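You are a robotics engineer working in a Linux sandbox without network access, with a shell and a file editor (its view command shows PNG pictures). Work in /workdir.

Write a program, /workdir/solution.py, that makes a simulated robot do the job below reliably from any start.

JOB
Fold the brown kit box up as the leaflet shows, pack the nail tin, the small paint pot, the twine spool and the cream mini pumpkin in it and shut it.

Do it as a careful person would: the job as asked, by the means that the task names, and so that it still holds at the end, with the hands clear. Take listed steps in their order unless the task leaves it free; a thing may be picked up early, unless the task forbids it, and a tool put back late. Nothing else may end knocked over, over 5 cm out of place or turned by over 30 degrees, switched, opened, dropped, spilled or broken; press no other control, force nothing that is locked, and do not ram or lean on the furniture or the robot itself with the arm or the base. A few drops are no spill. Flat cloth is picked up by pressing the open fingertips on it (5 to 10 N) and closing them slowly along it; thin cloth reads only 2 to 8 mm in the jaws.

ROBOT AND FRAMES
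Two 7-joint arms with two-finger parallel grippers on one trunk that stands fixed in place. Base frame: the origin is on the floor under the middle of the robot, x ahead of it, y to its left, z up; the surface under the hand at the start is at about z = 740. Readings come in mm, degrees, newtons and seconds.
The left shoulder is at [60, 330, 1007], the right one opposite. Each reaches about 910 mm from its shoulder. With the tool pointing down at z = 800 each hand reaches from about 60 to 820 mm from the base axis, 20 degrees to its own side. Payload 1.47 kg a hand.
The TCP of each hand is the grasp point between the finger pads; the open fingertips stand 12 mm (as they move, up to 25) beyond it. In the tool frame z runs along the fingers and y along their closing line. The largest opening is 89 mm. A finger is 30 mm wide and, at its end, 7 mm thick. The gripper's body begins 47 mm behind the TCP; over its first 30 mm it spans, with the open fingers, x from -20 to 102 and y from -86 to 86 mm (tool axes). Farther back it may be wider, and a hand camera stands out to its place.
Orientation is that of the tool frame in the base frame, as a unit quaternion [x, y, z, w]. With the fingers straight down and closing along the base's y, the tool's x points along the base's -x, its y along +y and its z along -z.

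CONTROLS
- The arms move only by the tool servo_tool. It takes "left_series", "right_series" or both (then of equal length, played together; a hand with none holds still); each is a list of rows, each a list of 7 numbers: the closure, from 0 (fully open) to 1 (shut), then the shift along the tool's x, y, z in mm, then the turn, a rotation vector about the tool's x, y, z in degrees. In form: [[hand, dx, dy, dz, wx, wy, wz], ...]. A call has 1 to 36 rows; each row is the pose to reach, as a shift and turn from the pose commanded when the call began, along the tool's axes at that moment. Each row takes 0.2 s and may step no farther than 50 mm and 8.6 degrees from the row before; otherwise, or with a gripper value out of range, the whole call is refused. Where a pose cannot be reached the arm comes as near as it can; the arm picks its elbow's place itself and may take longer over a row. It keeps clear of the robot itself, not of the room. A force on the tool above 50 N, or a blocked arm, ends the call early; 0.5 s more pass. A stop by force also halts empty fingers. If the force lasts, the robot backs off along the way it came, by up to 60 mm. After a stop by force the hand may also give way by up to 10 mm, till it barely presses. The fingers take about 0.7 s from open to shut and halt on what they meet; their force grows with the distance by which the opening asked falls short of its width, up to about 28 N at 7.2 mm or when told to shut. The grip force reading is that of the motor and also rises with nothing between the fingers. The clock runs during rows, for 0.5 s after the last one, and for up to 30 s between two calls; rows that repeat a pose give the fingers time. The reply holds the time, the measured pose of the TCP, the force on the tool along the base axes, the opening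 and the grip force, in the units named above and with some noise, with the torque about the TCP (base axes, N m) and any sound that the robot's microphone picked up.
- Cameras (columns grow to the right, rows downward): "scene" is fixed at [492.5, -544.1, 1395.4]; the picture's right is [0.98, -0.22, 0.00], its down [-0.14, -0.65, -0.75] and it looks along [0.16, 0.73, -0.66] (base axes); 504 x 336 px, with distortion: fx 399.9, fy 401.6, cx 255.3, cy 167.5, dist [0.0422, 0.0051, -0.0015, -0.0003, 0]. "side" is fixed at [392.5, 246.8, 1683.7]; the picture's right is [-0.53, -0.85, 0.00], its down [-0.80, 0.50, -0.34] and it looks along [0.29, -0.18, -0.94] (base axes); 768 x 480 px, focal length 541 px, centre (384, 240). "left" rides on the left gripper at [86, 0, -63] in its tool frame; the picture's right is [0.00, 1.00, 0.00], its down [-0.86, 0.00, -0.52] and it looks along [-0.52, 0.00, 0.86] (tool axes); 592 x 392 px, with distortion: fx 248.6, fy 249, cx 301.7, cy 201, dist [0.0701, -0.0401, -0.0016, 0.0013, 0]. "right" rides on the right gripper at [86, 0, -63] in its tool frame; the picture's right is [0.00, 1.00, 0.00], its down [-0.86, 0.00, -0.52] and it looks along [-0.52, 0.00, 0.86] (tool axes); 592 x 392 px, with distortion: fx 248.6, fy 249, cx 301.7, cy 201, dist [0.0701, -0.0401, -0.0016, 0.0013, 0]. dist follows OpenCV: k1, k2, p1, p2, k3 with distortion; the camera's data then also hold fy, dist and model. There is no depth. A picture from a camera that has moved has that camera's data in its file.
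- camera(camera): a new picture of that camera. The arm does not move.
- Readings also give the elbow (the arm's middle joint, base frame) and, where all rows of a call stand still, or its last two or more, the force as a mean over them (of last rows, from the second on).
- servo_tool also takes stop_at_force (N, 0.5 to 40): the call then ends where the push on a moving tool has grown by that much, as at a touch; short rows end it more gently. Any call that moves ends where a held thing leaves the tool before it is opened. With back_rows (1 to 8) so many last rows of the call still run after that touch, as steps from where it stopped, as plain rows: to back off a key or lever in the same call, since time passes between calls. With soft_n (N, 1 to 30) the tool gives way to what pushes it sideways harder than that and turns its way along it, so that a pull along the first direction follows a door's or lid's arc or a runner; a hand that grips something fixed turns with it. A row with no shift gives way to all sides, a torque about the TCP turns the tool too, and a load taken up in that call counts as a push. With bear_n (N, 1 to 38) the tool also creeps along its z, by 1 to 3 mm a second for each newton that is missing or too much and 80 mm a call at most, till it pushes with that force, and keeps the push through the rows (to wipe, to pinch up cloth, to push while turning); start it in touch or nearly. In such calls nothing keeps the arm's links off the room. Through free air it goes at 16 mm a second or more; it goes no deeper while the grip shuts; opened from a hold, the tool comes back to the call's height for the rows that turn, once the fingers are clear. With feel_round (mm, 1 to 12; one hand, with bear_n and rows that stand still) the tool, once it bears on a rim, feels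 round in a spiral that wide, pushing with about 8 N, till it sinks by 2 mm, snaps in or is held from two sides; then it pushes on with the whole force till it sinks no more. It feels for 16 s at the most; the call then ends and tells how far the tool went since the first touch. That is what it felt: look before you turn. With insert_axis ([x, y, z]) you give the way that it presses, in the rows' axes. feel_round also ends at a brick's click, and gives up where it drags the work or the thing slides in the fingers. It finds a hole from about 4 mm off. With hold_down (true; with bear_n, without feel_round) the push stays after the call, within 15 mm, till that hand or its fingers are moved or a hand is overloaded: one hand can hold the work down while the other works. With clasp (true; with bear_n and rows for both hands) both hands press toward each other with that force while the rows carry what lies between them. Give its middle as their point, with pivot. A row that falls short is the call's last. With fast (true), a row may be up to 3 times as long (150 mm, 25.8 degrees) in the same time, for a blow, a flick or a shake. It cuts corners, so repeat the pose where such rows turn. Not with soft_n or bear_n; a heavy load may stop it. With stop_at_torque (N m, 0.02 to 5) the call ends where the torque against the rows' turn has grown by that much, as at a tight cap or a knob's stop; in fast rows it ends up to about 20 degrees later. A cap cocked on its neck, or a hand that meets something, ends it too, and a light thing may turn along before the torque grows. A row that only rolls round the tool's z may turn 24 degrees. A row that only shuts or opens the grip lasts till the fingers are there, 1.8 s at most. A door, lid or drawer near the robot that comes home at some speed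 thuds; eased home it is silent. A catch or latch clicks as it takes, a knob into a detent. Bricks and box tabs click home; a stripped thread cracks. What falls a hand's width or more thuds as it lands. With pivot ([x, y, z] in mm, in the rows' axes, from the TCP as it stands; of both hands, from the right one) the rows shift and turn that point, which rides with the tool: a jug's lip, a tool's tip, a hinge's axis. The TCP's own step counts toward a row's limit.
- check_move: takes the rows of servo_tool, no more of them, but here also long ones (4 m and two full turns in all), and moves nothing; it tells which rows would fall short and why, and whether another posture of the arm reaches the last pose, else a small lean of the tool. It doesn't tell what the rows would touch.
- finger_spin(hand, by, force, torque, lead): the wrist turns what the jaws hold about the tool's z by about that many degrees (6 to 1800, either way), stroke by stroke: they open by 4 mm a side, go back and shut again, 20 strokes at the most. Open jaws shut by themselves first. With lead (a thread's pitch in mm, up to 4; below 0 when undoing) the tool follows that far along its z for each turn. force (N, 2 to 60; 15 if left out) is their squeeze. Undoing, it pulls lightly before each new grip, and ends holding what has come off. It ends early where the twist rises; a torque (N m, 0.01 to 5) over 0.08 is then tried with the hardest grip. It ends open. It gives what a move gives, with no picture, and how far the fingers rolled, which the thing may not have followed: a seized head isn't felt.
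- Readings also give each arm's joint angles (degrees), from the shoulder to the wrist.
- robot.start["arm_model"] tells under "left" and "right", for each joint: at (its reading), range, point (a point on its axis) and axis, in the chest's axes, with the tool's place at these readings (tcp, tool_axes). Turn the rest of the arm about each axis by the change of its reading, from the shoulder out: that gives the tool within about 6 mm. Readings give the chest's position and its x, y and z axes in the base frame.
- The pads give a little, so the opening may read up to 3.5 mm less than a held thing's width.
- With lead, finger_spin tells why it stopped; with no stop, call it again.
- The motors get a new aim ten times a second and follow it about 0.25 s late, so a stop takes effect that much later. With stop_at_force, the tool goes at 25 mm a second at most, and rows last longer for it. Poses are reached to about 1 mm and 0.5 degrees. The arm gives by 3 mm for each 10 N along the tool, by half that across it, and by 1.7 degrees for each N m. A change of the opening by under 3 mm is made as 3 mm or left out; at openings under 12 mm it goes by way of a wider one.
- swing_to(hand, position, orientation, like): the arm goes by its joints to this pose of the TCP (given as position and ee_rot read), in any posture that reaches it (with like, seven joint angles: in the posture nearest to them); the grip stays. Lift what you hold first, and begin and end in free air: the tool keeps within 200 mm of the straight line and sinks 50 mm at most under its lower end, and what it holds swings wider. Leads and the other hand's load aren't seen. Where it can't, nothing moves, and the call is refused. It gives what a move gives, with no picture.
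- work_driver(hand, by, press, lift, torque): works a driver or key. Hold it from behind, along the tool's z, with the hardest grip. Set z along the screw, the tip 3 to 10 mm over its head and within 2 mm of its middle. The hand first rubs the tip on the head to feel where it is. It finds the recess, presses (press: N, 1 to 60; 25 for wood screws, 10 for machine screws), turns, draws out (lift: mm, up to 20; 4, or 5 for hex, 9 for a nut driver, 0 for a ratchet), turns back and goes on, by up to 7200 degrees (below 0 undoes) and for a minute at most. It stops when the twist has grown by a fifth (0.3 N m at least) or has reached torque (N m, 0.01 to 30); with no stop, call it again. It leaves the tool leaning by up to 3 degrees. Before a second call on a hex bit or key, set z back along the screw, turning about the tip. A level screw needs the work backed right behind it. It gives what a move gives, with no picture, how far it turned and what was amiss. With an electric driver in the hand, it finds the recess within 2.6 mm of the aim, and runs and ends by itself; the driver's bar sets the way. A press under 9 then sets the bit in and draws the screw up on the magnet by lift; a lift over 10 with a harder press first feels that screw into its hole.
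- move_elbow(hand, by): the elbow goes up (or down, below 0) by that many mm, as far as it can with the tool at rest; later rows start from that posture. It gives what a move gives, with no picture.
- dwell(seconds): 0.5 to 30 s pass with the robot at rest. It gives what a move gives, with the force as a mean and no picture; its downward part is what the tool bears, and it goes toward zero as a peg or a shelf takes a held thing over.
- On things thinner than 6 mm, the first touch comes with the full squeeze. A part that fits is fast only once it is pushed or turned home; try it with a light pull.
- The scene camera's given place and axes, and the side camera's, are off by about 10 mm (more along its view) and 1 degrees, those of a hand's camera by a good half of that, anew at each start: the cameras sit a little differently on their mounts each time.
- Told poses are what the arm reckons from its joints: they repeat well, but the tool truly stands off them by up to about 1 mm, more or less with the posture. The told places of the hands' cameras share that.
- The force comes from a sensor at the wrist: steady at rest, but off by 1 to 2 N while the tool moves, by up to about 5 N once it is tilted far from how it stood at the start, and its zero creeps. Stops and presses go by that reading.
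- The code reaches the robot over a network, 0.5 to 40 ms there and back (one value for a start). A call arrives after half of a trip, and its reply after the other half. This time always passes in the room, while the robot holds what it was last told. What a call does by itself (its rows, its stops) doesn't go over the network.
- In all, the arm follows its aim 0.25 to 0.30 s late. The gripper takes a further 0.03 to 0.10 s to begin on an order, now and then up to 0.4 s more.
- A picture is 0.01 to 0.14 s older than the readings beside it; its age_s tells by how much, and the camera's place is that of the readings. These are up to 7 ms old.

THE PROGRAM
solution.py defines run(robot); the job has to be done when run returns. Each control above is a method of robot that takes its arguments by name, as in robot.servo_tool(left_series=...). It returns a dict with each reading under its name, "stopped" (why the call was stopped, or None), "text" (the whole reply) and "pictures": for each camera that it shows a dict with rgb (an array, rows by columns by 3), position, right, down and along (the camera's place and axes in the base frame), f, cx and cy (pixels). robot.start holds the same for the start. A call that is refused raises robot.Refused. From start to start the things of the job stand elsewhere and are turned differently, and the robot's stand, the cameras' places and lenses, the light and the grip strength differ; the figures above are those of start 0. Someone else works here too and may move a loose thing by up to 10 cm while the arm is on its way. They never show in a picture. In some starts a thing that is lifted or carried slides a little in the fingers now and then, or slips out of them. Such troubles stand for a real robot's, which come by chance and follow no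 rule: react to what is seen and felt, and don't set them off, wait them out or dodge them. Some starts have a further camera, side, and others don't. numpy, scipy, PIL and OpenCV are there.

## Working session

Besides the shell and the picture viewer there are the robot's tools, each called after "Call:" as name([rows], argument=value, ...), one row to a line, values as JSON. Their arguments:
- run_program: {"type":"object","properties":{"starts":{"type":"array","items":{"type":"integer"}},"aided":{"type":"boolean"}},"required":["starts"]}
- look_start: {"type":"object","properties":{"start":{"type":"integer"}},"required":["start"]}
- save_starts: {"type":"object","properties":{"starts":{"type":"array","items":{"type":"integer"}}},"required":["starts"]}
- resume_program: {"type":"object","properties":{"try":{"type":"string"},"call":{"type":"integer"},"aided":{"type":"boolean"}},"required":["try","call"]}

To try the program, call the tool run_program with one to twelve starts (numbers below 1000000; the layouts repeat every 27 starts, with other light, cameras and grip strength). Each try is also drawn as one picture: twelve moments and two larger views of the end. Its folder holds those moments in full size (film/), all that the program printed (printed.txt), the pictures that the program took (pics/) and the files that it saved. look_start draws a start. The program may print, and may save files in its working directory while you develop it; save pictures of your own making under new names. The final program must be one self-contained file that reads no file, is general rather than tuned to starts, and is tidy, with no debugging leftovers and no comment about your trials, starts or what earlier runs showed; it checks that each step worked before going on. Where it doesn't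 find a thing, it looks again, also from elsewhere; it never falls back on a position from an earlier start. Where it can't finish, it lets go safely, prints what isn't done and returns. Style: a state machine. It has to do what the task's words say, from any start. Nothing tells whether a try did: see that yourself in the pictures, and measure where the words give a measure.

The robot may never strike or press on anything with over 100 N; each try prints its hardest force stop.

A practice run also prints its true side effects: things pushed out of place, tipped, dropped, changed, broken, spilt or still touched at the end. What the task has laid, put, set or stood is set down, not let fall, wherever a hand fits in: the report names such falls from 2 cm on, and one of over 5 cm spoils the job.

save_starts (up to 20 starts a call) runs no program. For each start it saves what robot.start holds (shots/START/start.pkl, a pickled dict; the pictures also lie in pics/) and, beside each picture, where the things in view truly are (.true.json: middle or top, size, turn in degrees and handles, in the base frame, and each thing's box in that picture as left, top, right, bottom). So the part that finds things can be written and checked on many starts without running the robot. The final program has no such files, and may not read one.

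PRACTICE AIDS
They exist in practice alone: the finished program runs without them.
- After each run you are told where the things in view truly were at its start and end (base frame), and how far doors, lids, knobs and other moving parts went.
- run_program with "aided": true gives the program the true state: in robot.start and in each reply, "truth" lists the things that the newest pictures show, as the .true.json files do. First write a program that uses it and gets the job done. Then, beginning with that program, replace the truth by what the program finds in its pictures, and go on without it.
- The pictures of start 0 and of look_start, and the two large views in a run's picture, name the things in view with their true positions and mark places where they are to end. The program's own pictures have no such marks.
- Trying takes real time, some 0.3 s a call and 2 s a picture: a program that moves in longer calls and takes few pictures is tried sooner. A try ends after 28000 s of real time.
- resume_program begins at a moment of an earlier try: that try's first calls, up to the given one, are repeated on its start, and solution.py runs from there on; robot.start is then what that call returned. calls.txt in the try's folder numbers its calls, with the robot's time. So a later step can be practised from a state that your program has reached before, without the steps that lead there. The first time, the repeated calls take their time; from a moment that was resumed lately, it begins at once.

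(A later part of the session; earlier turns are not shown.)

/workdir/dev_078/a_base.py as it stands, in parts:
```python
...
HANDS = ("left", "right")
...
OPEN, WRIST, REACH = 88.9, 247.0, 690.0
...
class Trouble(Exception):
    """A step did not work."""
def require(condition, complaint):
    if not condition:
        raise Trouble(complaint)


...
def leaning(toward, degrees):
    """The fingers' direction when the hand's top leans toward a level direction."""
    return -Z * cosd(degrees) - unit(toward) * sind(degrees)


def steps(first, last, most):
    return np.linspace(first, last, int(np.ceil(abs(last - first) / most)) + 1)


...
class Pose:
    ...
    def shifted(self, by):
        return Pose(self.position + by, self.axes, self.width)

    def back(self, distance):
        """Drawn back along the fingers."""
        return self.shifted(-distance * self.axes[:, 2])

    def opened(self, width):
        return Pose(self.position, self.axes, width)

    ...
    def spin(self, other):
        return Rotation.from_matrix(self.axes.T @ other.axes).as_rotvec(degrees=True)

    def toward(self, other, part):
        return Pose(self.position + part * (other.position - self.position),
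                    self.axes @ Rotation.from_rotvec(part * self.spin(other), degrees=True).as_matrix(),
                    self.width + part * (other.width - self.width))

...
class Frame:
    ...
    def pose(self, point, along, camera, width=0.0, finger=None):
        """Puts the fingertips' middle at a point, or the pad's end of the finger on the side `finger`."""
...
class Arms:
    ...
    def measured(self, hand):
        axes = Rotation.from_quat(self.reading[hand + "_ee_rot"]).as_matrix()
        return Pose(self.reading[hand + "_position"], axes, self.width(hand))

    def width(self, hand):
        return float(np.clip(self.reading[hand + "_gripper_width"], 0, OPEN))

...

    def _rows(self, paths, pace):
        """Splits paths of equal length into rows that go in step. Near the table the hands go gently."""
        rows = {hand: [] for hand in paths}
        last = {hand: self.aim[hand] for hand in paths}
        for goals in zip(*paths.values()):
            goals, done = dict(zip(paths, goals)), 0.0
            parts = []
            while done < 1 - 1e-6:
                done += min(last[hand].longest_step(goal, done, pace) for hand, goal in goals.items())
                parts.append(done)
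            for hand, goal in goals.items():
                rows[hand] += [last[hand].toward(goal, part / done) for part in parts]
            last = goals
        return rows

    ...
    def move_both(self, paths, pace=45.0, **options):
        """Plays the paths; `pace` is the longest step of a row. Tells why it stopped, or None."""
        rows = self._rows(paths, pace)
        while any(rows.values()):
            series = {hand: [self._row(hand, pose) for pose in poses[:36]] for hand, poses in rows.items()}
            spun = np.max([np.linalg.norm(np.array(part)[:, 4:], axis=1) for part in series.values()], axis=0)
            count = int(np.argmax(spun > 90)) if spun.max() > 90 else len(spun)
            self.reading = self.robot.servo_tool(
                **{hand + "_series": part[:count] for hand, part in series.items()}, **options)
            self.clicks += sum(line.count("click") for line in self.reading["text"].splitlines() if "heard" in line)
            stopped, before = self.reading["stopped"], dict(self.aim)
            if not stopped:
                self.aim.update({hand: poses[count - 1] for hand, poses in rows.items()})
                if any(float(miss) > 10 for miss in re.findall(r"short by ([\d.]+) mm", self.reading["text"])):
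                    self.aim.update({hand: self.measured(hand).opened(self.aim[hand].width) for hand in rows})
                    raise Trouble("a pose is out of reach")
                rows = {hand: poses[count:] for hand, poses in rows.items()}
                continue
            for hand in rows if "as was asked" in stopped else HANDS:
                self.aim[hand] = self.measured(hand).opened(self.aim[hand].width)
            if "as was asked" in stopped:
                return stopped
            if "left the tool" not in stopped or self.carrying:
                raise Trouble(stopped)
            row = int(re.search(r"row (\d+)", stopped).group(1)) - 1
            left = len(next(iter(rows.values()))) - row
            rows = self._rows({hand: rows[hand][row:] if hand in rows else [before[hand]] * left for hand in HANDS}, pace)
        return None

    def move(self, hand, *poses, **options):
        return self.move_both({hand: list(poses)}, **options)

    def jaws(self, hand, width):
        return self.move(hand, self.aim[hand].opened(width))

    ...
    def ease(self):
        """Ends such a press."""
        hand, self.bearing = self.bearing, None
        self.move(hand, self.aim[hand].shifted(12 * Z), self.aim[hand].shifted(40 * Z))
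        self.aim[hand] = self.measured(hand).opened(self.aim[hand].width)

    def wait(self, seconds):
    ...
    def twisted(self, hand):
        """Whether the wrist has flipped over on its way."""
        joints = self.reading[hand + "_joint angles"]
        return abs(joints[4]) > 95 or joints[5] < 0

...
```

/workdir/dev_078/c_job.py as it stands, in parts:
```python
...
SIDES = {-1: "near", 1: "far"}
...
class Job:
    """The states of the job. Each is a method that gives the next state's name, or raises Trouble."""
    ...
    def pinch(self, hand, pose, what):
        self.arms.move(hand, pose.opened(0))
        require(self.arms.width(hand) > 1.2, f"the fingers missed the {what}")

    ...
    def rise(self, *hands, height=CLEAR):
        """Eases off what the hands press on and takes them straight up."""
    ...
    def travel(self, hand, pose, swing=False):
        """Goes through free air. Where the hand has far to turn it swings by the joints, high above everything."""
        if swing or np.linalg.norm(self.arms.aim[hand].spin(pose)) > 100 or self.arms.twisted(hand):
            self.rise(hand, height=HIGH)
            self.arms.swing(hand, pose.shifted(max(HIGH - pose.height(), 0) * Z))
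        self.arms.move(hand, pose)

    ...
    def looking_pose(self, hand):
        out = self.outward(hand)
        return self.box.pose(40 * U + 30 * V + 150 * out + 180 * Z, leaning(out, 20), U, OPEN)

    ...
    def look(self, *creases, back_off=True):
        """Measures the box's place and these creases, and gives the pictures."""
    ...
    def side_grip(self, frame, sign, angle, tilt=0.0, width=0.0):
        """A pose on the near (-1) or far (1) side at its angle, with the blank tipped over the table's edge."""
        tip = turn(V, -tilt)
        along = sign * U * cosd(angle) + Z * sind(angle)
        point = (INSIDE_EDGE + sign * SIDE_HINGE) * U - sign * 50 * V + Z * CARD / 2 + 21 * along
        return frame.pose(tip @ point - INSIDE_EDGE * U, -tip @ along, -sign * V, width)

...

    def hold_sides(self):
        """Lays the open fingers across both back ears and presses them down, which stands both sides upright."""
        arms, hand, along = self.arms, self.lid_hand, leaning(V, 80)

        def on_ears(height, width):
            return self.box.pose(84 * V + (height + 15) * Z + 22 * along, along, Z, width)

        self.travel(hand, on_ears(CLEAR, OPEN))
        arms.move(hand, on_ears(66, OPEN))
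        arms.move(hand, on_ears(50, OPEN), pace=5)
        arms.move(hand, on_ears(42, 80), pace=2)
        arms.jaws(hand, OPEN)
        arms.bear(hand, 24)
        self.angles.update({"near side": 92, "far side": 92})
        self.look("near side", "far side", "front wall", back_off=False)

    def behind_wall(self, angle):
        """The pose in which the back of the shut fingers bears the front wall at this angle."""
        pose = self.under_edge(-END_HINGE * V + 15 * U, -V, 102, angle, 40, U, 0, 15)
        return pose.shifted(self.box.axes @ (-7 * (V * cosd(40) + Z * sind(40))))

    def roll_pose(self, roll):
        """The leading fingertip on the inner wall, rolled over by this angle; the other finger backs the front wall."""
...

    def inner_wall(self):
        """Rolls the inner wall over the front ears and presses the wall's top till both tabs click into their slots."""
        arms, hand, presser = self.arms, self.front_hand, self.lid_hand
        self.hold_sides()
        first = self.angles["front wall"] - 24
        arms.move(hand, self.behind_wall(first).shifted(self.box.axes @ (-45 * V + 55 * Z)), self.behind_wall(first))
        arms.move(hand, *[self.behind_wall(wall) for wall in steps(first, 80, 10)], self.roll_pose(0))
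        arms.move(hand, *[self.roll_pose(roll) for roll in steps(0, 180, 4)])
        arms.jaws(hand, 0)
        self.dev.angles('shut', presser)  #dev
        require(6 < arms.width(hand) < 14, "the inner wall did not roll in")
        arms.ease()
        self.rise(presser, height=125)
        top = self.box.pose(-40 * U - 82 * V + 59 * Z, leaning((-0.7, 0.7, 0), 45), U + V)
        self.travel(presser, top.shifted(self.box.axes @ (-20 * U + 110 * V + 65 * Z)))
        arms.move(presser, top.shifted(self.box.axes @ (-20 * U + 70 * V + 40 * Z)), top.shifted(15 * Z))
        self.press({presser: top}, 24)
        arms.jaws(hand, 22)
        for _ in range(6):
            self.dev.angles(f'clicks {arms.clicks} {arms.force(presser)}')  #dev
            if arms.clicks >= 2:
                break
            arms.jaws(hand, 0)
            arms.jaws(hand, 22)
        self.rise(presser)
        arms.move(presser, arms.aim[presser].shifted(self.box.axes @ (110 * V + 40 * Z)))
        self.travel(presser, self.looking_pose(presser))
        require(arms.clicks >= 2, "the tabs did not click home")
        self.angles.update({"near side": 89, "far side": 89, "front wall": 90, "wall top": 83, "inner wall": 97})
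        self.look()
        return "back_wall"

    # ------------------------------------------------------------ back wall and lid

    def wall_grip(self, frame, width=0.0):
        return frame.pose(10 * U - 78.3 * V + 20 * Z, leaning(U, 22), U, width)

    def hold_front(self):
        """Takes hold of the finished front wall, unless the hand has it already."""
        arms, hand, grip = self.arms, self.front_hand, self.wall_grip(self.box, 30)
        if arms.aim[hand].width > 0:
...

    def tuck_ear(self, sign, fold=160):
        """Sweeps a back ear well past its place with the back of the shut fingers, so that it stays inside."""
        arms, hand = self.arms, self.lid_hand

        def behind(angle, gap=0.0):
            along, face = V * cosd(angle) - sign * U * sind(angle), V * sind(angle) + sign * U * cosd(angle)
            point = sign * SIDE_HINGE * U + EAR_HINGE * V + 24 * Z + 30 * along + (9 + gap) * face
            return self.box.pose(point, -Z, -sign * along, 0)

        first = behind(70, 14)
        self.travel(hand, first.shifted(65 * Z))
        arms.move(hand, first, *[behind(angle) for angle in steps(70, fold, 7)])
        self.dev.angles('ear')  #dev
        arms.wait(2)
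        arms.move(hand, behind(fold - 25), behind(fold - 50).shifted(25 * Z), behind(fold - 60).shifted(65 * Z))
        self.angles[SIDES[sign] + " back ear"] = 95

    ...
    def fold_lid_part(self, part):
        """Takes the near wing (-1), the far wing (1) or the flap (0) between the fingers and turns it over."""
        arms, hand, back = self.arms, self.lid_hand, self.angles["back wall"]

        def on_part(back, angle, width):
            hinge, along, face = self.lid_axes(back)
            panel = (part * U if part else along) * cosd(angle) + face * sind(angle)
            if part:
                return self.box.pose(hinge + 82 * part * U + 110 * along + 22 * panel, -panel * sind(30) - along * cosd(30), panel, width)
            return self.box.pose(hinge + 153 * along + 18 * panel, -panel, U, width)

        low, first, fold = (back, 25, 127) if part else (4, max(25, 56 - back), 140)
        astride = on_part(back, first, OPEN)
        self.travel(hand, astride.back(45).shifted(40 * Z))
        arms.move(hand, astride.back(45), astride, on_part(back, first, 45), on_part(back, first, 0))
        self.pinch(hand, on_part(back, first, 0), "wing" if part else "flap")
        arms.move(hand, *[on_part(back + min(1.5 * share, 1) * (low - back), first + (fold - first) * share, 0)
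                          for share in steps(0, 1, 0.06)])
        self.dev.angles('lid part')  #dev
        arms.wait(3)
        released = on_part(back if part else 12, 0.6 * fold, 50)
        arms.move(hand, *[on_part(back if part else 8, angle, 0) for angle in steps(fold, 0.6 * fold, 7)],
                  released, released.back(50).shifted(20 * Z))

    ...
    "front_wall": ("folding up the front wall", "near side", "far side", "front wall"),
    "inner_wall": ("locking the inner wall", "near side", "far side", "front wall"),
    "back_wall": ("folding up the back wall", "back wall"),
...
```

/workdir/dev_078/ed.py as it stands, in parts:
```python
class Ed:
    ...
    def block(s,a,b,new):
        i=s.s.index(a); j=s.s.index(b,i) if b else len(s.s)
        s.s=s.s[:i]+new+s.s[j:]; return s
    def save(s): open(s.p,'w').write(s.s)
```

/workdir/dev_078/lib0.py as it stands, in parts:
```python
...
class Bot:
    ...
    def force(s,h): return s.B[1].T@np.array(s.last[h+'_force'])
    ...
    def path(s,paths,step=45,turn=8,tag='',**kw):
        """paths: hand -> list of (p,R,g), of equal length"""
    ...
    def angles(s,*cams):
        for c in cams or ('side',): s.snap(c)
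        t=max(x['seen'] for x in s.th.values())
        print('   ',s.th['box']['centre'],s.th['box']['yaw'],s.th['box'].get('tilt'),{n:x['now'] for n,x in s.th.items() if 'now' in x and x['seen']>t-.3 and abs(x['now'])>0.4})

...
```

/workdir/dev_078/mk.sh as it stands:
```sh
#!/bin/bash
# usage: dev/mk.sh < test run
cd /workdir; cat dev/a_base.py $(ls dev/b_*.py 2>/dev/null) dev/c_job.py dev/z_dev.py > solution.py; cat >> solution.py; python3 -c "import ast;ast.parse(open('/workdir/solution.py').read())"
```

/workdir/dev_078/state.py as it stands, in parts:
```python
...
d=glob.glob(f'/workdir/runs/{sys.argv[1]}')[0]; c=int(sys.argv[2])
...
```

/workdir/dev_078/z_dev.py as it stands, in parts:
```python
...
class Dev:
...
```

```bash
cd /workdir && cat dev/ed.py && cat > /tmp/e1.py <<'E'
import sys; sys.path.insert(0,'dev')
def rep(f,a,b):
    s=open(f).read(); assert s.count(a)==1,(s.count(a),a); open(f,'w').write(s.replace(a,b))
A='dev/a_base.py'; C='dev/c_job.py'
rep(A,'''                self.aim.update({hand: poses[count - 1] for hand, poses in rows.items()})
                if any(float(miss) > 10 for miss in re.findall(r"short by ([\\d.]+) mm", self.reading["text"])):
                    self.aim.update({hand: self.measured(hand).opened(self.aim[hand].width) for hand in rows})
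                    raise Trouble("a pose is out of reach")
                rows = {hand: poses[count:] for hand, poses in rows.items()}
                continue
            for hand in rows if "as was asked" in stopped else HANDS:
                self.aim[hand] = self.measured(hand).opened(self.aim[hand].width)
            if "as was asked" in stopped:
''','''                self.aim.update({hand: poses[count - 1] for hand, poses in rows.items()})
                if "out of reach" in self.reading["text"]:
                    self.take_stock(*rows)
                    require(all(self.aim[hand].near(poses[-1]) for hand, poses in rows.items()), "a pose is out of reach")
                rows = {hand: poses[count:] for hand, poses in rows.items()}
                continue
            self.take_stock(*(rows if "as was asked" in stopped else HANDS))
            if "as was asked" in stopped:
''')
rep(A,'''    def _rows(self, paths, pace):''','''    def take_stock(self, *hands):
        """Lets the next rows start from where these hands really are."""
        for hand in hands:
            self.aim[hand] = self.measured(hand).opened(self.aim[hand].width)

    def _rows(self, paths, pace):''')
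rep(A,'''        self.move(hand, self.aim[hand].shifted(12 * Z), self.aim[hand].shifted(40 * Z))
        self.aim[hand] = self.measured(hand).opened(self.aim[hand].width)
''','''        self.move(hand, self.aim[hand].shifted(12 * Z), self.aim[hand].shifted(40 * Z))
        self.take_stock(hand)
''')
rep(A,'''        else:
            self.aim[hand] = self.measured(hand).opened(self.aim[hand].width)''','''        else:
            self.take_stock(hand)''')
rep(A,'''    def toward(self, other, part):''','''    def near(self, other):
        return np.linalg.norm(other.position - self.position) < 12 and np.linalg.norm(self.spin(other)) < 8

    def toward(self, other, part):''')
rep(A,'''        """Whether the wrist has flipped over on its way."""
        joints = self.reading[hand + "_joint angles"]
        return abs(joints[4]) > 95 or joints[5] < 0''','''        """Whether the shoulder has wound up or the wrist has flipped over on its way."""
        joints = self.reading[hand + "_joint angles"]
        return abs(joints[0]) > 120 or abs(joints[4]) > 95 or joints[5] < 0''')
rep(C,'''        self.travel(hand, astride.back(45).shifted(40 * Z))''','''        self.travel(hand, astride.back(45).shifted(40 * Z), swing=not part)''')
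rep(C,'''    def inner_wall(self):
        """Rolls the inner wall over the front ears and presses the wall's top till both tabs click into their slots."""
        arms, hand, presser = self.arms, self.front_hand, self.lid_hand
        self.hold_sides()
        first = self.angles["front wall"] - 24
        arms.move(hand, self.behind_wall(first).shifted(self.box.axes @ (-45 * V + 55 * Z)), self.behind_wall(first))
        arms.move(hand, *[self.behind_wall(wall) for wall in steps(first, 80, 10)], self.roll_pose(0))
        arms.move(hand, *[self.roll_pose(roll) for roll in steps(0, 180, 4)])
        arms.jaws(hand, 0)
        self.dev.angles('shut', presser)  #dev
        require(6 < arms.width(hand) < 14, "the inner wall did not roll in")
        arms.ease()
        self.rise(presser, height=125)
        top = self.box.pose(-40 * U - 82 * V + 59 * Z, leaning((-0.7, 0.7, 0), 45), U + V)
        self.travel(presser, top.shifted(self.box.axes @ (-20 * U + 110 * V + 65 * Z)))
        arms.move(presser, top.shifted(self.box.axes @ (-20 * U + 70 * V + 40 * Z)), top.shifted(15 * Z))
        self.press({presser: top}, 24)
''','''    def stand_wall_up(self):
        """Pushes the front wall upright. Tells how far the inner wall is rolled over then."""
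        arms, hand, first = self.arms, self.front_hand, self.angles["front wall"] - 24

        def astride(outside, height, width):
            return self.box.pose(15 * U - (END_HINGE + outside) * V + height * Z, leaning(-V, 40), U, width, -V)

        if self.angles.get("inner wall", 0) > 35:
            arms.move(hand, astride(70, 90, OPEN), astride(70, 20, OPEN), astride(4, 20, OPEN))
            arms.move(hand, astride(4, 17, 57), pace=3)
            return 110
        arms.move(hand, self.behind_wall(first).shifted(self.box.axes @ (-45 * V + 55 * Z)), self.behind_wall(first))
        arms.move(hand, *[self.behind_wall(wall) for wall in steps(first, 80, 10)], self.roll_pose(0))
        return 0

    def inner_wall(self):
        """Rolls the inner wall over the front ears and presses the wall's top till both tabs click into their slots."""
        arms, hand, presser = self.arms, self.front_hand, self.lid_hand
        self.hold_sides()
        rolled = self.stand_wall_up()
        self.angles.update({"front wall": 52, "wall top": 27, "inner wall": 66})
        arms.move(hand, *[self.roll_pose(roll) for roll in steps(rolled, 180, 4)])
        arms.jaws(hand, 0)
        self.dev.angles('shut', presser)  #dev
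        require(6 < arms.width(hand) < 14, "the inner wall did not roll in")
        arms.ease()
        away = self.box.pose(-40 * U + 35 * V + 125 * Z, leaning(U + V, 15), U + V)
        near = self.box.pose(-60 * U - 12 * V + 100 * Z, leaning(V - U, 25), U + V)
        top = self.box.pose(-40 * U - 82 * V + 59 * Z, leaning(V - U, 45), U + V)
        self.travel(presser, away, swing=True)
        arms.move(presser, near, top.shifted(15 * Z))
        self.press({presser: top}, 24)
''')
rep(C,'''        self.rise(presser)
        arms.move(presser, arms.aim[presser].shifted(self.box.axes @ (110 * V + 40 * Z)))
        self.travel(presser, self.looking_pose(presser))
''','''        self.rise(presser, height=85)
        arms.move(presser, near, away)
        self.travel(presser, self.looking_pose(presser))
''')
rep(C,'''    "inner_wall": ("locking the inner wall", "near side", "far side", "front wall"),''','''    "inner_wall": ("locking the inner wall", "near side", "far side", "front wall", "inner wall"),''')
E
python3 /tmp/e1.py && cat dev/state.py && cat > /tmp/hook.py <<'E'
Dev.SNAPS=True; Dev.STOP=('back_wall',)
_press=Job.press
def press(self,poses,force):
    if force==24 and not self.failures['inner_wall']: raise Trouble('forced')
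    _press(self,poses,force)
Job.press=press
E
dev/mk.sh < /tmp/hook.py
```

```text
class Ed:
    def __init__(s,p): s.p='/workdir/dev/'+p; s.s=open(s.p).read()
    def rep(s,a,b):
        assert s.s.count(a)>=1,a
        s.s=s.s.replace(a,b,1); return s
    def block(s,a,b,new):
        i=s.s.index(a); j=s.s.index(b,i) if b else len(s.s)
        s.s=s.s[:i]+new+s.s[j:]; return s
    def save(s): open(s.p,'w').write(s.s)
# state.py RUNDIR_GLOB CALL -> prints a python literal with the state at the last look before CALL
import sys,glob,pickle
d=glob.glob(f'/workdir/runs/{sys.argv[1]}')[0]; c=int(sys.argv[2])
best=None
for f in sorted(glob.glob(d+'/look*.pkl')):
    x=pickle.load(open(f,'rb'))
    if x['call']<=c: best=x
print('Dev.STATE='+repr(pickle.dumps({k:best.get(k) for k in ('box','angles','errors','balance','edge','fixed','things','packed')})))
```

Call:
run_program(starts=[105,93], aided=true)

```text
start 105: the program ran to its end; ended at 373 s after 232 calls; force stops 0; side effects: none; picture: runs/084_start105/film.png
truly, at the start (base frame, mm): brown kit box middle [615.0, 147.0, 741.0], turned -178.0 degrees; nail tin middle [812.0, 201.0, 753.0], turned -84.0 degrees; brown kit box inside top [615.0, 145.0, 743.0], turned -178.0 degrees; small paint pot middle [793.0, -8.0, 757.0], turned 178.0 degrees; twine spool middle [828.0, -145.0, 757.0], turned -32.0 degrees; cream mini pumpkin middle [827.0, -230.0, 758.0], turned -163.0 degrees; napkin holder middle [630.0, -605.0, 774.0], turned -90.0 degrees; brown kit box right side middle [504.0, 144.0, 741.0], turned to 0.0 degrees (shut 90.0, open 0.0); brown kit box right front ear middle [501.0, 251.0, 741.0], turned to -0.0 degrees (shut 90.0, open 0.0); brown kit box right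 back ear middle [507.0, 38.0, 741.0], turned to 0.0 degrees (shut 90.0, open 0.0); brown kit box front wall middle [612.0, 252.0, 741.0], turned to -0.0 degrees (shut 90.0, open 0.0); brown kit box wall top middle [611.0, 280.0, 741.0], turned to -0.0 degrees (shut 90.0, open 0.0); brown kit box inner wall middle [611.0, 307.0, 741.0], turned to 0.0 degrees (shut 90.0, open 0.0); brown kit box back wall middle [618.0, 41.0, 741.0], turned to -0.0 degrees (shut 90.0, open 0.0); brown kit box right lid wing middle [520.0, -65.0, 741.0], turned to 0.0 degrees (shut 90.0, open 0.0); brown kit box left side middle [725.0, 150.0, 741.0], turned to 0.0 degrees (shut 90.0, open 0.0)
truly, at the end (base frame, mm): brown kit box middle [477.0, 100.0, 742.0], turned -169.0 degrees; nail tin middle [812.0, 201.0, 753.0], turned -84.0 degrees; brown kit box inside top [478.0, 99.0, 743.0], turned -169.0 degrees; small paint pot middle [793.0, -8.0, 757.0], turned 178.0 degrees; twine spool middle [828.0, -145.0, 757.0], turned -32.0 degrees; cream mini pumpkin middle [827.0, -230.0, 758.0], turned -163.0 degrees; brown kit box inner wall middle [461.0, 190.0, 798.0], turned to 66.2 degrees (shut 90.0, open 0.0); brown kit box wall top middle [457.0, 210.0, 783.0], turned to 30.9 degrees (shut 90.0, open 0.0); brown kit box left back ear middle [570.0, 17.0, 769.0], turned to 41.1 degrees (shut 90.0, open 0.0); brown kit box right back ear middle [427.0, 0.0, 770.0], turned to 66.4 degrees (shut 90.0, open 0.0); brown kit box left front ear middle [526.0, 192.0, 772.0], turned to 83.2 degrees (shut 90.0, open 0.0); brown kit box front wall middle [460.0, 195.0, 761.0], turned to 51.8 degrees (shut 90.0, open 0.0); brown kit box back wall middle [497.0, -4.0, 741.0], turned to -0.0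 degrees (shut 90.0, open 0.0); brown kit box right front ear middle [400.0, 169.0, 771.0], turned to 83.2 degrees (shut 90.0, open 0.0); brown kit box lid middle [515.0, -103.0, 741.0], turned to 0.0 degrees (shut 90.0, open 0.0); brown kit box left side middle [569.0, 117.0, 765.0], turned to 75.1 degrees (shut 90.0, open 0.0)
truly, parts that move: brown kit box right side turns from 90 (shut) to 0 (open) degrees: 0 at the start, 0 to 134.1 on the way, 77.3 at the end; brown kit box right front ear turns from 90 (shut) to 0 (open) degrees: -0 at the start, -0.4 to 146.2 on the way, 83.2 at the end; brown kit box right back ear turns from 90 (shut) to 0 (open) degrees: 0 at the start, 0 to 146.1 on the way, 66.4 at the end; brown kit box front wall turns from 90 (shut) to 0 (open) degrees: -0 at the start, -0 to 90.1 on the way, 51.8 at the end; brown kit box wall top turns from 90 (shut) to 0 (open) degrees: -0 at the start, -0 to 70.1 on the way, 30.9 at the end; brown kit box inner wall turns from 90 (shut) to 0 (open) degrees: 0 at the start, 0 to 111.9 on the way, 66.2 at the end; brown kit box back wall turns from 90 (shut) to 0 (open) degrees: -0 at the start, -0.3 to 8.4 on the way, -0 at the end; brown kit box right lid wing turns from 90 (shut) to 0 (open) degrees: 0 at the start, 0 to 0 on the way, 0 at the end

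start 93: the program ran to its end; ended at 381 s after 233 calls; force stops 0; side effects: none; picture: runs/084_start93/film.png
truly, at the start (base frame, mm): brown kit box middle [594.0, -2.0, 741.0], turned 21.0 degrees; nail tin middle [836.0, 32.0, 753.0], turned -34.0 degrees; brown kit box inside top [594.0, 0.0, 743.0], turned 21.0 degrees; small paint pot middle [761.0, 181.0, 757.0], turned 152.0 degrees; twine spool middle [831.0, -187.0, 757.0], turned 125.0 degrees; cream mini pumpkin middle [738.0, -250.0, 758.0], turned -85.0 degrees; brown kit box left front ear middle [529.0, -142.0, 741.0], turned to -0.0 degrees (shut 90.0, open 0.0); brown kit box left lid wing middle [426.0, 158.0, 741.0], turned to 0.0 degrees (shut 90.0, open 0.0); brown kit box lid middle [521.0, 191.0, 741.0], turned to -0.0 degrees (shut 90.0, open 0.0); brown kit box left side middle [491.0, -41.0, 741.0], turned to 0.0 degrees (shut 90.0, open 0.0); brown kit box left back ear middle [453.0, 57.0, 741.0], turned to 0.0 degrees (shut 90.0, open 0.0); brown kit box inner wall middle [651.0, -151.0, 741.0], turned to 0.0 degrees (shut 90.0, open 0.0); brown kit box wall top middle [642.0, -126.0, 741.0], turned to -0.0 degrees (shut 90.0, open 0.0); brown kit box lid flap middle [486.0, 281.0, 741.0], turned to 0.0 degrees (shut 90.0, open 0.0); brown kit box front wall middle [632.0, -101.0, 741.0], turned to -0.0 degrees (shut 90.0, open 0.0); brown kit box back wall middle [556.0, 97.0, 741.0], turned to -0.0 degrees (shut 90.0, open 0.0)
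truly, at the end (base frame, mm): brown kit box middle [487.0, -100.0, 741.0], turned 0.0 degrees; nail tin middle [836.0, 32.0, 753.0], turned -34.0 degrees; brown kit box inside top [487.0, -98.0, 743.0], turned 0.0 degrees; small paint pot middle [761.0, 181.0, 757.0], turned 152.0 degrees; twine spool middle [831.0, -187.0, 757.0], turned 125.0 degrees; cream mini pumpkin middle [738.0, -250.0, 758.0], turned -85.0 degrees; brown kit box inner wall middle [487.0, -191.0, 798.0], turned to 65.9 degrees (shut 90.0, open 0.0); brown kit box wall top middle [487.0, -212.0, 783.0], turned to 32.7 degrees (shut 90.0, open 0.0); brown kit box right back ear middle [558.0, -8.0, 771.0], turned to 58.8 degrees (shut 90.0, open 0.0); brown kit box right front ear middle [552.0, -182.0, 772.0], turned to 83.0 degrees (shut 90.0, open 0.0); brown kit box left back ear middle [418.0, -10.0, 771.0], turned to 65.2 degrees (shut 90.0, open 0.0); brown kit box front wall middle [487.0, -196.0, 761.0], turned to 51.8 degrees (shut 90.0, open 0.0); brown kit box back wall middle [487.0, 6.0, 741.0], turned to -0.0 degrees (shut 90.0, open 0.0); brown kit box left front ear middle [422.0, -181.0, 772.0], turned to 83.5 degrees (shut 90.0, open 0.0); brown kit box lid middle [488.0, 106.0, 741.0], turned to -0.0 degrees (shut 90.0, open 0.0); brown kit box right side middle [580.0, -100.0, 765.0], turned to 75.0 degrees (shut 90.0, open 0.0)
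truly, parts that move: brown kit box left front ear turns from 90 (shut) to 0 (open) degrees: -0 at the start, -0 to 146.5 on the way, 83.5 at the end; brown kit box left lid wing turns from 90 (shut) to 0 (open) degrees: 0 at the start, 0 to 0 on the way, 0 at the end; brown kit box lid turns from 90 (shut) to 0 (open) degrees: -0 at the start, -0.4 to 1.4 on the way, -0 at the end; brown kit box left side turns from 90 (shut) to 0 (open) degrees: 0 at the start, 0 to 130.4 on the way, 75 at the end; brown kit box left back ear turns from 90 (shut) to 0 (open) degrees: 0 at the start, -0.2 to 146.4 on the way, 65.2 at the end; brown kit box inner wall turns from 90 (shut) to 0 (open) degrees: 0 at the start, 0 to 111.2 on the way, 65.9 at the end; brown kit box wall top turns from 90 (shut) to 0 (open) degrees: -0 at the start, -0 to 70.4 on the way, 32.7 at the end; brown kit box lid flap turns from 90 (shut) to 0 (open) degrees: 0 at the start, 0 to 0 on the way, 0 at the end
```

```bash
cd /workdir && for r in 084_start105 084_start93; do awk '/shut:/{p=1} p' runs/$r/log.txt | cut -c1-210; done; awk '/inner_wall/{p=1} p' runs/084_start93/moves.txt | sed -n 6,48p | sed 's/ q\[[^]]*\]//g; s/servo //' | cut -c1-150
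```

```text
  260s #154 shut: d[-1.3 -1. ] -0.9 t0 sN=92 sF=92 feN=90 feF=90 beN=76 beF=73 front=90 top=69 inner=111
Trouble in inner_wall: forced
285s #174 look14 [499.3  85.6] 3.7 met[69 41 46 68] sN=79 sF=75 front=52 inner=79 | d[-0.3  0.6] -0.7 t0 sF=75 feN=83 feF=83 beF=69 front=51 top=38 inner=66 
  301s #186 searched 0.36 0.36 0
301s #186 look15 [487.7  99.2] 7.8 met[49 11 49 34] sN=85 sF=79 front=58 | d[-0.7  0.1] -0.8 t6 sN=89 sF=81 feF=83 beN=53 beF=34 top=38 inner=66 back=6 
  315s #191 shut: d[-1.5 -2. ] 0.2 t6 sF=85 feN=88 feF=92 beN=53 beF=32 front=68 top=21 inner=93 back=6 lid=1
Trouble in inner_wall: the inner wall did not roll in
332s #207 look16 [487.   94.5] 8.8 met[52 53 47 65] sN=80 sF=74 front=52 inner=68 | d[1.  0.6] -0.8 t0 feN=83 feF=83 beN=66 beF=54 front=52 top=31 inner=66 
  346s #219 searched 0.27 0.27 0
346s #219 look17 [477.4 104.5] 10.6 met[37  2 41 30] sN=83 sF=73 front=66 | d[-1.4  0.2] -0.6 t8 sN=87 sF=73 feF=83 beN=53 beF=28 top=31 inner=66 back=8 
  364s #224 shut: d[-2.4  0. ] 0.4 t6 sF=80 feN=88 feF=107 beN=51 beF=19 front=66 top=24 inner=85 back=6
Trouble in inner_wall: the inner wall did not roll in
Not done: locking the inner wall, folding up the back wall, sliding the box in over the table, folding the lid's wings, folding the lid's flap, packing, shutting the box. Not in the box: nail tin, small paint p
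  271s #155 shut: d[-0.5 -0.2] -0.2 t0 sN=92 sF=92 feN=90 feF=90 beN=75 beF=72 front=90 top=69 inner=111
Trouble in inner_wall: forced
!! 297 recover:1672 heard: thud
297s #175 look14 [489.3 -76.1] -0.3 met[25 49 50 65] sN=77 sF=76 front=52 inner=78 | d[0.7 1.1] 0.3 t0 sF=75 feN=84 feF=83 beF=68 front=51 top=38 inner=66 
313s #187 look15 [487.8 -93.9] -0.3 met[ 3 39 53 53] sN=83 sF=84 front=62 | d[-1.8  1.9] -0.7 t7 sN=86 sF=84 feF=83 beN=44 beF=37 front=51 top=38 inner=66 back=7 
  325s #192 shut: d[-0.8  0.9] 0.3 t7 sF=84 feN=86 feF=99 beN=44 beF=37 front=62 top=31 inner=82 back=7
Trouble in inner_wall: the inner wall did not roll in
342s #208 look16 [486.9 -87.8] -0.6 met[48 47 42 73] sN=76 sF=76 front=52 inner=71 | d[0.1 0.8] -0.4 t0 feN=84 feF=83 beN=66 beF=59 front=52 top=32 inner=66 
  357s #220 searched 0.33 0.33 0
357s #220 look17 [ 487.6 -104.7] 0.1 met[ 3 31 53 44] sN=83 sF=84 front=65 | d[-0.6  1.7] -0.1 t8 sN=85 sF=84 feF=83 beN=43 beF=40 front=51 top=32 inner=66 back=8 
  371s #225 shut: d[-0.6  0.7] -0.1 t7 sF=85 feN=86 feF=98 beN=44 beF=40 front=63 top=32 inner=83 back=7
Trouble in inner_wall: the inner wall did not roll in
Not done: locking the inner wall, folding up the back wall, sliding the box in over the table, folding the lid's wings, folding the lid's flap, packing, shutting the box. Not in the box: nail tin, small paint p
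158 inner_wall:1139 swing 278.2 |F [ 14.8 -78.2  11.4] F[-0.8 -0.7  5.1] w9.3 |L [-37.8  37.6 226.5] F[ 0.6 -0.7 -0.2] w88.8
159 inner_wall:1139 279.1 |F [ 14.8 -78.2  11.4] F[-1.1 -0.8  5.3] w9.3 |L [-40.3  33.6 125. ] F[ 0.7 -1.   0.1] w0.0
160 inner_wall:1140 281.3 |F [ 14.8 -78.2  11.4] F[ 0.1 -0.2  4.5] w9.3 |L [-39.9 -83.1  74.9] F[ 0.2 -1.2 -1.9] w0.0
161 rise:831 282.4 |F [ 14.8 -78.2  11.4] F[-0.6 -0.7  4.9] w9.3 |L [-40.5 -83.   76.2] F[ 0.3 -1.3 -2. ] w0.0
162 withdraw:1655 283.4 |F [ 14.8 -78.2  11.4] F[-0.2 -0.7  4.6] w9.3 |L [-64.8 -57.1 111.5] F[ 0.1 -1.6 -2.3] w0.0
163 withdraw:1653 284.7 |F [ 14.5 -78.1  11.4] F[-0.5  0.1  1.3] w26.1 |L [-64.3 -57.8 111.6] F[ 0.3 -1.5 -2. ] w0.0
164 rise:831 285.9 |F [ 14.6 -78.1  11.4] F[-0.5 -0.1  1. ] w26.1 |L [-64.4 -57.8 111.6] F[ 0.2 -1.6 -2. ] w0.0
165 withdraw:1655 287.0 |F [ 14.4 -78.4  62. ] F[-0.5 -0.3  0.1] w26.4 |L [-64.4 -57.8 111.6] F[ 0.4 -1.5 -2.1] w0.0
166 rise:831 288.1 |F [ 14.5 -78.2  61.3] F[-0.2 -0.1  0.1] w26.4 |L [-65.2 -57.4 160.3] F[ 0.2 -1.5 -2. ] w0.0
167 rise:831 289.7 |F [ 14.8 -77.5 159.7] F[-0.3 -0.5  0. ] w26.4 |L [-64.8 -57.4 160. ] F[ 0.2 -1.6 -2.1] w0.0
168 rise:831 291.1 |F [ 15.  -77.3 159.4] F[-0.2 -0.4  0. ] w26.4 |L [-65.3 -58.  215.2] F[ 0.1 -1.6 -1.7] w0.0
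169 recover:1672 swing 294.7 |F [ 15.  -77.3 159.5] F[-0.3 -0.3  0.1] w26.4 |L [ 40.3 176.5 203.3] F[ 0.7 -0.9 -0.6] w0.0
170 recover:1672 295.9 |F [ 15.  -77.3 159.4] F[-0.3 -0.2  0. ] w26.4 |L [ 40.2 179.3 179.5] F[ 0.6 -0.9 -0.5] w88.8
171 recover:1672 297.1 |F [  40.3 -118.6  179.7] F[-0.1  0.   0.5] w88.5 |L [ 40.1 179.3 179.6] F[ 0.7 -0.8 -0.5] w88.8
176 rise:831 300.7 |F [  38.6 -106.8  179.4] F[-0.3  0.3  0.5] w88.5 |L [ 35.3 193.  214.4] F[ 0.8 -0.9 -0.7] w88.8
177 hold_sides:1083 swing 304.2 |F [  38.6 -106.7  179.4] F[-0.3  0.3  0.6] w88.5 |L [  0.1  62.7 214.4] F[ 0.5 -3.6 -1.9] w88.8
178 hold_sides:1083 305.9 |F [  38.6 -106.7  179.4] F[-0.2  0.2  0.8] w88.5 |L [  0.3  62.1 127.2] F[ 0.5 -3.6 -1.8] w88.8
179 hold_sides:1084 306.8 |F [  38.3 -107.   179.6] F[-0.   0.4  0.8] w88.5 |L [ 0.6 61.8 78.1] F[ 0.8 -3.8 -1.9] w88.8
180 hold_sides:1085 308.2 |F [  38.3 -106.9  179.6] F[-0.1  0.4  0.7] w88.5 |L [ 1.  61.9 62.5] F[ 0.5 -3.6 -1.7] w88.8
181 hold_sides:1086 309.7 |F [  38.3 -106.9  179.6] F[-0.1  0.5  0.8] w88.5 |L [ 1.2 62.3 56.4] F[ 0.9 -2.9  3.2] w79.5
182 hold_sides:1087 311.1 |F [  38.3 -106.9  179.6] F[-0.3  0.4  0.7] w88.5 |L [ 1.3 66.  57.9] F[ 0.9 -3.1  0.6] w88.8
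183 bear:218 313.0 |F [  38.1 -106.9  180. ] F[-0.2  0.5  0.7] w88.5 |L [ 2.2 65.7 40.7] F[-3.1  5.2 25.1] w88.9
188 stand_wall_up:1118 317.8 |F [ 14.3 -51.5  48.5] F[-0.1  0.8  0.4] w88.5 |L [ 4.  83.6 40.6] F[-1.2  2.4 22.6] w88.9
189 stand_wall_up:1119 319.7 |F [ 13.7 -63.7  35.8] F[-1.7  1.4  1. ] w56.7 |L [ 4.1 83.2 40.9] F[-1.8  2.7 22.9] w88.9
190 inner_wall:1131 324.3 |F [ 15.1 -72.8  14.2] F[-0.5  6.8  3.8] w44.7 |L [ 4.3 82.8 40.5] F[-1.4  2.7 24.6] w88.8
191 inner_wall:1132 325.0 |F [ 15.1 -72.8  14.2] F[0.1 6.5 2.8] w44.7 |L [ 4.3 82.8 40.5] F[-1.2  2.5 24.5] w88.8
193 ease:224 326.0 |F [ 14.6 -78.1  11.3] F[-0.2 -0.4  0.5] w44.7 |L [ 2.4 83.6 68. ] F[ 0.5 -3.7 -1.9] w88.8
194 rise:831 327.1 |F [ 14.6 -77.9  11.4] F[-0.2 -0.3  0.5] w44.7 |L [ 2.4 82.9 70.7] F[ 0.6 -3.8 -2. ] w88.8
195 withdraw:1655 328.4 |F [ 14.5 -77.7  11.4] F[-0.3 -0.   0.6] w44.7 |L [  1.7 132.7  79.6] F[ 0.5 -3.8 -1.8] w88.8
196 withdraw:1653 329.4 |F [ 14.2 -77.9  13.7] F[-0.6  0.2  0.3] w60.3 |L [  2.1 132.7  79.8] F[ 0.5 -3.8 -2.1] w88.8
197 rise:831 330.5 |F [ 14.2 -78.   15.7] F[-0.5  0.3  0.3] w60.3 |L [  2.1 132.7  79.8] F[ 0.4 -3.8 -2.1] w88.8
198 withdraw:1655 331.5 |F [ 14.7 -77.7  66. ] F[-0.1 -0.1  0.2] w60.3 |L [  2.1 132.6  79.8] F[ 0.5 -3.7 -2.1] w88.8
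199 rise:831 333.0 |F [ 14.9 -77.6  65.5] F[-0.4 -0.2  0.2] w60.3 |L [  1.5 132.2 160.4] F[ 0.6 -3.6 -2. ] w88.8
200 rise:831 334.3 |F [ 14.3 -77.6 160. ] F[-0.1 -0.4  0.1] w60.3 |L [  2.  132.7 160.4] F[ 0.3 -3.8 -2. ] w88.8
201 rise:831 335.7 |F [ 14.6 -77.3 159.7] F[-0.1 -0.2  0.3] w60.3 |L [  1.8 132.8 215.4] F[ 0.4 -3.5 -2.1] w88.8
202 recover:1672 swing 340.0 |F [ 14.6 -77.4 159.8] F[-0.1 -0.1  0.4] w60.3 |L [ 39.3 179.9 214.3] F[ 0.6 -1.1 -0.4] w88.8
203 recover:1672 340.7 |F [ 14.6 -77.4 159.7] F[ 0.2 -0.3  0.2] w60.3 |L [ 40.2 179.8 180.2] F[ 0.5 -1.1 -0.7] w88.8
204 recover:1672 341.9 |F [  40.8 -119.4  179.7] F[-0.   0.1  0.2] w88.8 |L [ 40.3 180.  180.3] F[ 0.5 -0.9 -0.5] w88.8
209 rise:831 344.9 |F [  42.4 -125.1  179.5] F[-0.2  0.4  0.3] w88.8 |L [ 40.4 174.5 214.6] F[ 0.6 -0.9 -0.7] w88.8
210 hold_sides:1083 swing 348.5 |F [  42.3 -125.2  179.5] F[-0.5  0.1  0.4] w88.8 |L [ -0.2  62.3 215.1] F[ 0.5 -3.9 -2.2] w88.8
211 hold_sides:1083 350.2 |F [  42.3 -125.2  179.6] F[-0.2  0.1  0.4] w88.8 |L [ -0.   62.7 126.5] F[ 0.4 -3.8 -1.9] w88.8
212 hold_sides:1084 351.2 |F [  42.2 -125.2  179.6] F[-0.2  0.1  0.3] w88.8 |L [ 0.7 62.4 77.2] F[ 0.5 -3.7 -2.2] w88.8
213 hold_sides:1085 352.5 |F [  42.3 -125.2  179.6] F[-0.2  0.1  0.5] w88.8 |L [ 0.4 62.5 61.7] F[ 0.5 -3.9 -1.9] w88.8
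```

```bash
cd /workdir && cat > /tmp/e2.py <<'E'
import sys; sys.path.insert(0,'dev')
from ed import Ed
e=Ed('c_job.py')
e.rep('''    def hold_sides(self):
''','''    def refold_back_ears(self):
        """Bearing on the back ears bends them out again. One hand holds a side while the other sweeps them back in."""
        hand, grip = self.front_hand, self.side_grip(self.box, 1, self.angles["far side"], width=30)
        self.travel(hand, grip.back(90))
        self.arms.move(hand, grip)
        self.pinch(hand, self.side_grip(self.box, 1, self.angles["far side"]), "far side")
        for sign in SIDES:
            self.tuck_ear(sign)
        self.arms.jaws(hand, 30)
        self.look("near side", "far side")

    def hold_sides(self):
''')
e.rep('''        self.angles.update({"near side": 92, "far side": 92})
''','''        self.angles.update({"near side": 92, "far side": 92, "near back ear": 72, "far back ear": 72})
''')
e.block('''    def inner_wall(self):''','''    # ------------------------------------------------------------ back wall and lid''','''    def press_tabs_home(self):
        """One hand squeezes the doubled wall while the other presses on its top, till both tabs click into their slots."""
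        arms, hand, presser = self.arms, self.front_hand, self.lid_hand
        away = self.box.pose(-40 * U + 35 * V + 125 * Z, leaning(U + V, 15), U + V)
        near = self.box.pose(-60 * U - 12 * V + 100 * Z, leaning(V - U, 25), U + V)
        top = self.box.pose(-40 * U - 82 * V + 59 * Z, leaning(V - U, 45), U + V)
        self.travel(presser, away, swing=True)
        arms.move(presser, near, top.shifted(15 * Z))
        self.press({presser: top}, 24)
        arms.jaws(hand, 22)
        for _ in range(6):
            self.dev.angles(f'clicks {arms.clicks} {arms.force(presser)}')  #dev
            if arms.clicks >= 2:
                break
            arms.jaws(hand, 0)
            arms.jaws(hand, 22)
        self.rise(presser, height=85)
        arms.move(presser, near, away)
        require(arms.clicks >= 2, "the tabs did not click home")

    def inner_wall(self):
        """Rolls the inner wall over the front ears and locks it."""
        arms, hand = self.arms, self.front_hand
        if self.angles["near back ear"] < 80:
            self.refold_back_ears()
        self.hold_sides()
        rolled = self.stand_wall_up()
        self.angles.update({"front wall": 52, "wall top": 35, "inner wall": 66})
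        try:
            arms.move(hand, *[self.roll_pose(roll) for roll in steps(rolled, 180, 4)])
            arms.jaws(hand, 0)
            self.dev.angles('shut', self.lid_hand)  #dev
            require(6 < arms.width(hand) < 14, "the inner wall did not roll in")
            arms.ease()
            self.press_tabs_home()
        except Trouble:
            arms.jaws(hand, OPEN)  # the wall springs open and would cling to the fingers
            raise
        self.angles.update({"near side": 89, "far side": 89, "front wall": 90, "wall top": 83, "inner wall": 97})
        self.look()
        return "back_wall"

''')
e.rep('def tuck_ear(self, sign, fold=160):','def tuck_ear(self, sign, fold=160):')
e.save()
E
python3 /tmp/e2.py && dev/mk.sh < /tmp/hook.py
```

```text
(no output)
```

Call:
run_program(starts=[105,93], aided=true)

```text
start 105: the program ran to its end; ended at 454 s after 280 calls; force stops 0; side effects: none; picture: runs/085_start105/film.png
truly, at the start (base frame, mm): brown kit box middle [615.0, 147.0, 741.0], turned -178.0 degrees; nail tin middle [812.0, 201.0, 753.0], turned -84.0 degrees; brown kit box inside top [615.0, 145.0, 743.0], turned -178.0 degrees; small paint pot middle [793.0, -8.0, 757.0], turned 178.0 degrees; twine spool middle [828.0, -145.0, 757.0], turned -32.0 degrees; cream mini pumpkin middle [827.0, -230.0, 758.0], turned -163.0 degrees; napkin holder middle [630.0, -605.0, 774.0], turned -90.0 degrees; brown kit box right side middle [504.0, 144.0, 741.0], turned to 0.0 degrees (shut 90.0, open 0.0); brown kit box right front ear middle [501.0, 251.0, 741.0], turned to -0.0 degrees (shut 90.0, open 0.0); brown kit box right back ear middle [507.0, 38.0, 741.0], turned to 0.0 degrees (shut 90.0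, open 0.0); brown kit box front wall middle [612.0, 252.0, 741.0], turned to -0.0 degrees (shut 90.0, open 0.0); brown kit box wall top middle [611.0, 280.0, 741.0], turned to -0.0 degrees (shut 90.0, open 0.0); brown kit box inner wall middle [611.0, 307.0, 741.0], turned to 0.0 degrees (shut 90.0, open 0.0); brown kit box back wall middle [618.0, 41.0, 741.0], turned to -0.0 degrees (shut 90.0, open 0.0); brown kit box right lid wing middle [520.0, -65.0, 741.0], turned to 0.0 degrees (shut 90.0, open 0.0); brown kit box left side middle [725.0, 150.0, 741.0], turned to 0.0 degrees (shut 90.0, open 0.0)
truly, at the end (base frame, mm): brown kit box middle [490.0, 75.0, 742.0], turned -178.0 degrees; nail tin middle [812.0, 201.0, 753.0], turned -84.0 degrees; brown kit box inside top [491.0, 73.0, 743.0], turned -178.0 degrees; small paint pot middle [793.0, -8.0, 757.0], turned 178.0 degrees; twine spool middle [828.0, -145.0, 757.0], turned -32.0 degrees; cream mini pumpkin middle [827.0, -230.0, 758.0], turned -163.0 degrees; brown kit box inner wall middle [488.0, 170.0, 800.0], turned to 70.9 degrees (shut 90.0, open 0.0); brown kit box wall top middle [487.0, 187.0, 783.0], turned to 19.4 degrees (shut 90.0, open 0.0); brown kit box left front ear middle [552.0, 158.0, 772.0], turned to 83.2 degrees (shut 90.0, open 0.0); brown kit box front wall middle [488.0, 171.0, 760.0], turned to 51.7 degrees (shut 90.0, open 0.0); brown kit box left back ear middle [560.0, -7.0, 771.0], turned to 79.2 degrees (shut 90.0, open 0.0); brown kit box right back ear middle [427.0, -9.0, 771.0], turned to 81.7 degrees (shut 90.0, open 0.0); brown kit box right front ear middle [424.0, 154.0, 772.0], turned to 83.0 degrees (shut 90.0, open 0.0); brown kit box back wall middle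 [494.0, -31.0, 742.0], turned to -0.0 degrees (shut 90.0, open 0.0); brown kit box lid middle [497.0, -131.0, 741.0], turned to 0.0 degrees (shut 90.0, open 0.0); brown kit box left side middle [583.0, 78.0, 765.0], turned to 75.4 degrees (shut 90.0, open 0.0)
truly, parts that move: brown kit box right side turns from 90 (shut) to 0 (open) degrees: 0 at the start, 0 to 134.5 on the way, 76.8 at the end; brown kit box right front ear turns from 90 (shut) to 0 (open) degrees: -0 at the start, -0.7 to 145.9 on the way, 83 at the end; brown kit box right back ear turns from 90 (shut) to 0 (open) degrees: 0 at the start, -0.6 to 154 on the way, 81.7 at the end; brown kit box front wall turns from 90 (shut) to 0 (open) degrees: -0 at the start, -0 to 90.1 on the way, 51.7 at the end; brown kit box wall top turns from 90 (shut) to 0 (open) degrees: -0 at the start, -0 to 70 on the way, 19.4 at the end; brown kit box inner wall turns from 90 (shut) to 0 (open) degrees: 0 at the start, 0 to 122.3 on the way, 70.9 at the end; brown kit box back wall turns from 90 (shut) to 0 (open) degrees: -0 at the start, -0.1 to 3.4 on the way, -0 at the end; brown kit box right lid wing turns from 90 (shut) to 0 (open) degrees: 0 at the start, 0 to 0 on the way, 0 at the end

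start 93: the program ran to its end; ended at 456 s after 279 calls; force stops 0; side effects: none; picture: runs/085_start93/film.png
truly, at the start (base frame, mm): brown kit box middle [594.0, -2.0, 741.0], turned 21.0 degrees; nail tin middle [836.0, 32.0, 753.0], turned -34.0 degrees; brown kit box inside top [594.0, 0.0, 743.0], turned 21.0 degrees; small paint pot middle [761.0, 181.0, 757.0], turned 152.0 degrees; twine spool middle [831.0, -187.0, 757.0], turned 125.0 degrees; cream mini pumpkin middle [738.0, -250.0, 758.0], turned -85.0 degrees; brown kit box left front ear middle [529.0, -142.0, 741.0], turned to -0.0 degrees (shut 90.0, open 0.0); brown kit box left lid wing middle [426.0, 158.0, 741.0], turned to 0.0 degrees (shut 90.0, open 0.0); brown kit box lid middle [521.0, 191.0, 741.0], turned to -0.0 degrees (shut 90.0, open 0.0); brown kit box left side middle [491.0, -41.0, 741.0], turned to 0.0 degrees (shut 90.0, open 0.0); brown kit box left back ear middle [453.0, 57.0, 741.0], turned to 0.0 degrees (shut 90.0, open 0.0); brown kit box inner wall middle [651.0, -151.0, 741.0], turned to 0.0 degrees (shut 90.0, open 0.0); brown kit box wall top middle [642.0, -126.0, 741.0], turned to -0.0 degrees (shut 90.0, open 0.0); brown kit box lid flap middle [486.0, 281.0, 741.0], turned to 0.0 degrees (shut 90.0, open 0.0); brown kit box front wall middle [632.0, -101.0, 741.0], turned to -0.0 degrees (shut 90.0, open 0.0); brown kit box back wall middle [556.0, 97.0, 741.0], turned to -0.0 degrees (shut 90.0, open 0.0)
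truly, at the end (base frame, mm): brown kit box middle [485.0, -70.0, 742.0], turned 0.0 degrees; nail tin middle [836.0, 32.0, 753.0], turned -34.0 degrees; brown kit box inside top [485.0, -68.0, 743.0], turned 0.0 degrees; small paint pot middle [761.0, 181.0, 757.0], turned 152.0 degrees; twine spool middle [831.0, -187.0, 757.0], turned 125.0 degrees; cream mini pumpkin middle [738.0, -250.0, 758.0], turned -85.0 degrees; brown kit box inner wall middle [486.0, -164.0, 800.0], turned to 66.5 degrees (shut 90.0, open 0.0); brown kit box right front ear middle [550.0, -152.0, 772.0], turned to 83.0 degrees (shut 90.0, open 0.0); brown kit box right back ear middle [552.0, 12.0, 771.0], turned to 81.8 degrees (shut 90.0, open 0.0); brown kit box front wall middle [486.0, -167.0, 760.0], turned to 51.5 degrees (shut 90.0, open 0.0); brown kit box left back ear middle [419.0, 10.0, 771.0], turned to 85.4 degrees (shut 90.0, open 0.0); brown kit box left front ear middle [422.0, -152.0, 772.0], turned to 83.3 degrees (shut 90.0, open 0.0); brown kit box back wall middle [485.0, 36.0, 742.0], turned to -0.0 degrees (shut 90.0, open 0.0); brown kit box lid middle [484.0, 136.0, 741.0], turned to 0.0 degrees (shut 90.0, open 0.0); brown kit box right side middle [578.0, -70.0, 765.0], turned to 75.4 degrees (shut 90.0, open 0.0); brown kit box left side middle [393.0, -70.0, 765.0], turned to 76.5 degrees (shut 90.0, open 0.0)
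truly, parts that move: brown kit box left front ear turns from 90 (shut) to 0 (open) degrees: -0 at the start, -0.4 to 146.2 on the way, 83.3 at the end; brown kit box left lid wing turns from 90 (shut) to 0 (open) degrees: 0 at the start, 0 to 0 on the way, 0 at the end; brown kit box lid turns from 90 (shut) to 0 (open) degrees: -0 at the start, -0 to 0.1 on the way, 0 at the end; brown kit box left side turns from 90 (shut) to 0 (open) degrees: 0 at the start, 0 to 133 on the way, 76.5 at the end; brown kit box left back ear turns from 90 (shut) to 0 (open) degrees: 0 at the start, 0 to 151.3 on the way, 85.4 at the end; brown kit box inner wall turns from 90 (shut) to 0 (open) degrees: 0 at the start, 0 to 112.7 on the way, 66.5 at the end; brown kit box wall top turns from 90 (shut) to 0 (open) degrees: -0 at the start, -0 to 70.4 on the way, 25.1 at the end; brown kit box lid flap turns from 90 (shut) to 0 (open) degrees: 0 at the start, 0 to 0 on the way, 0 at the end
```

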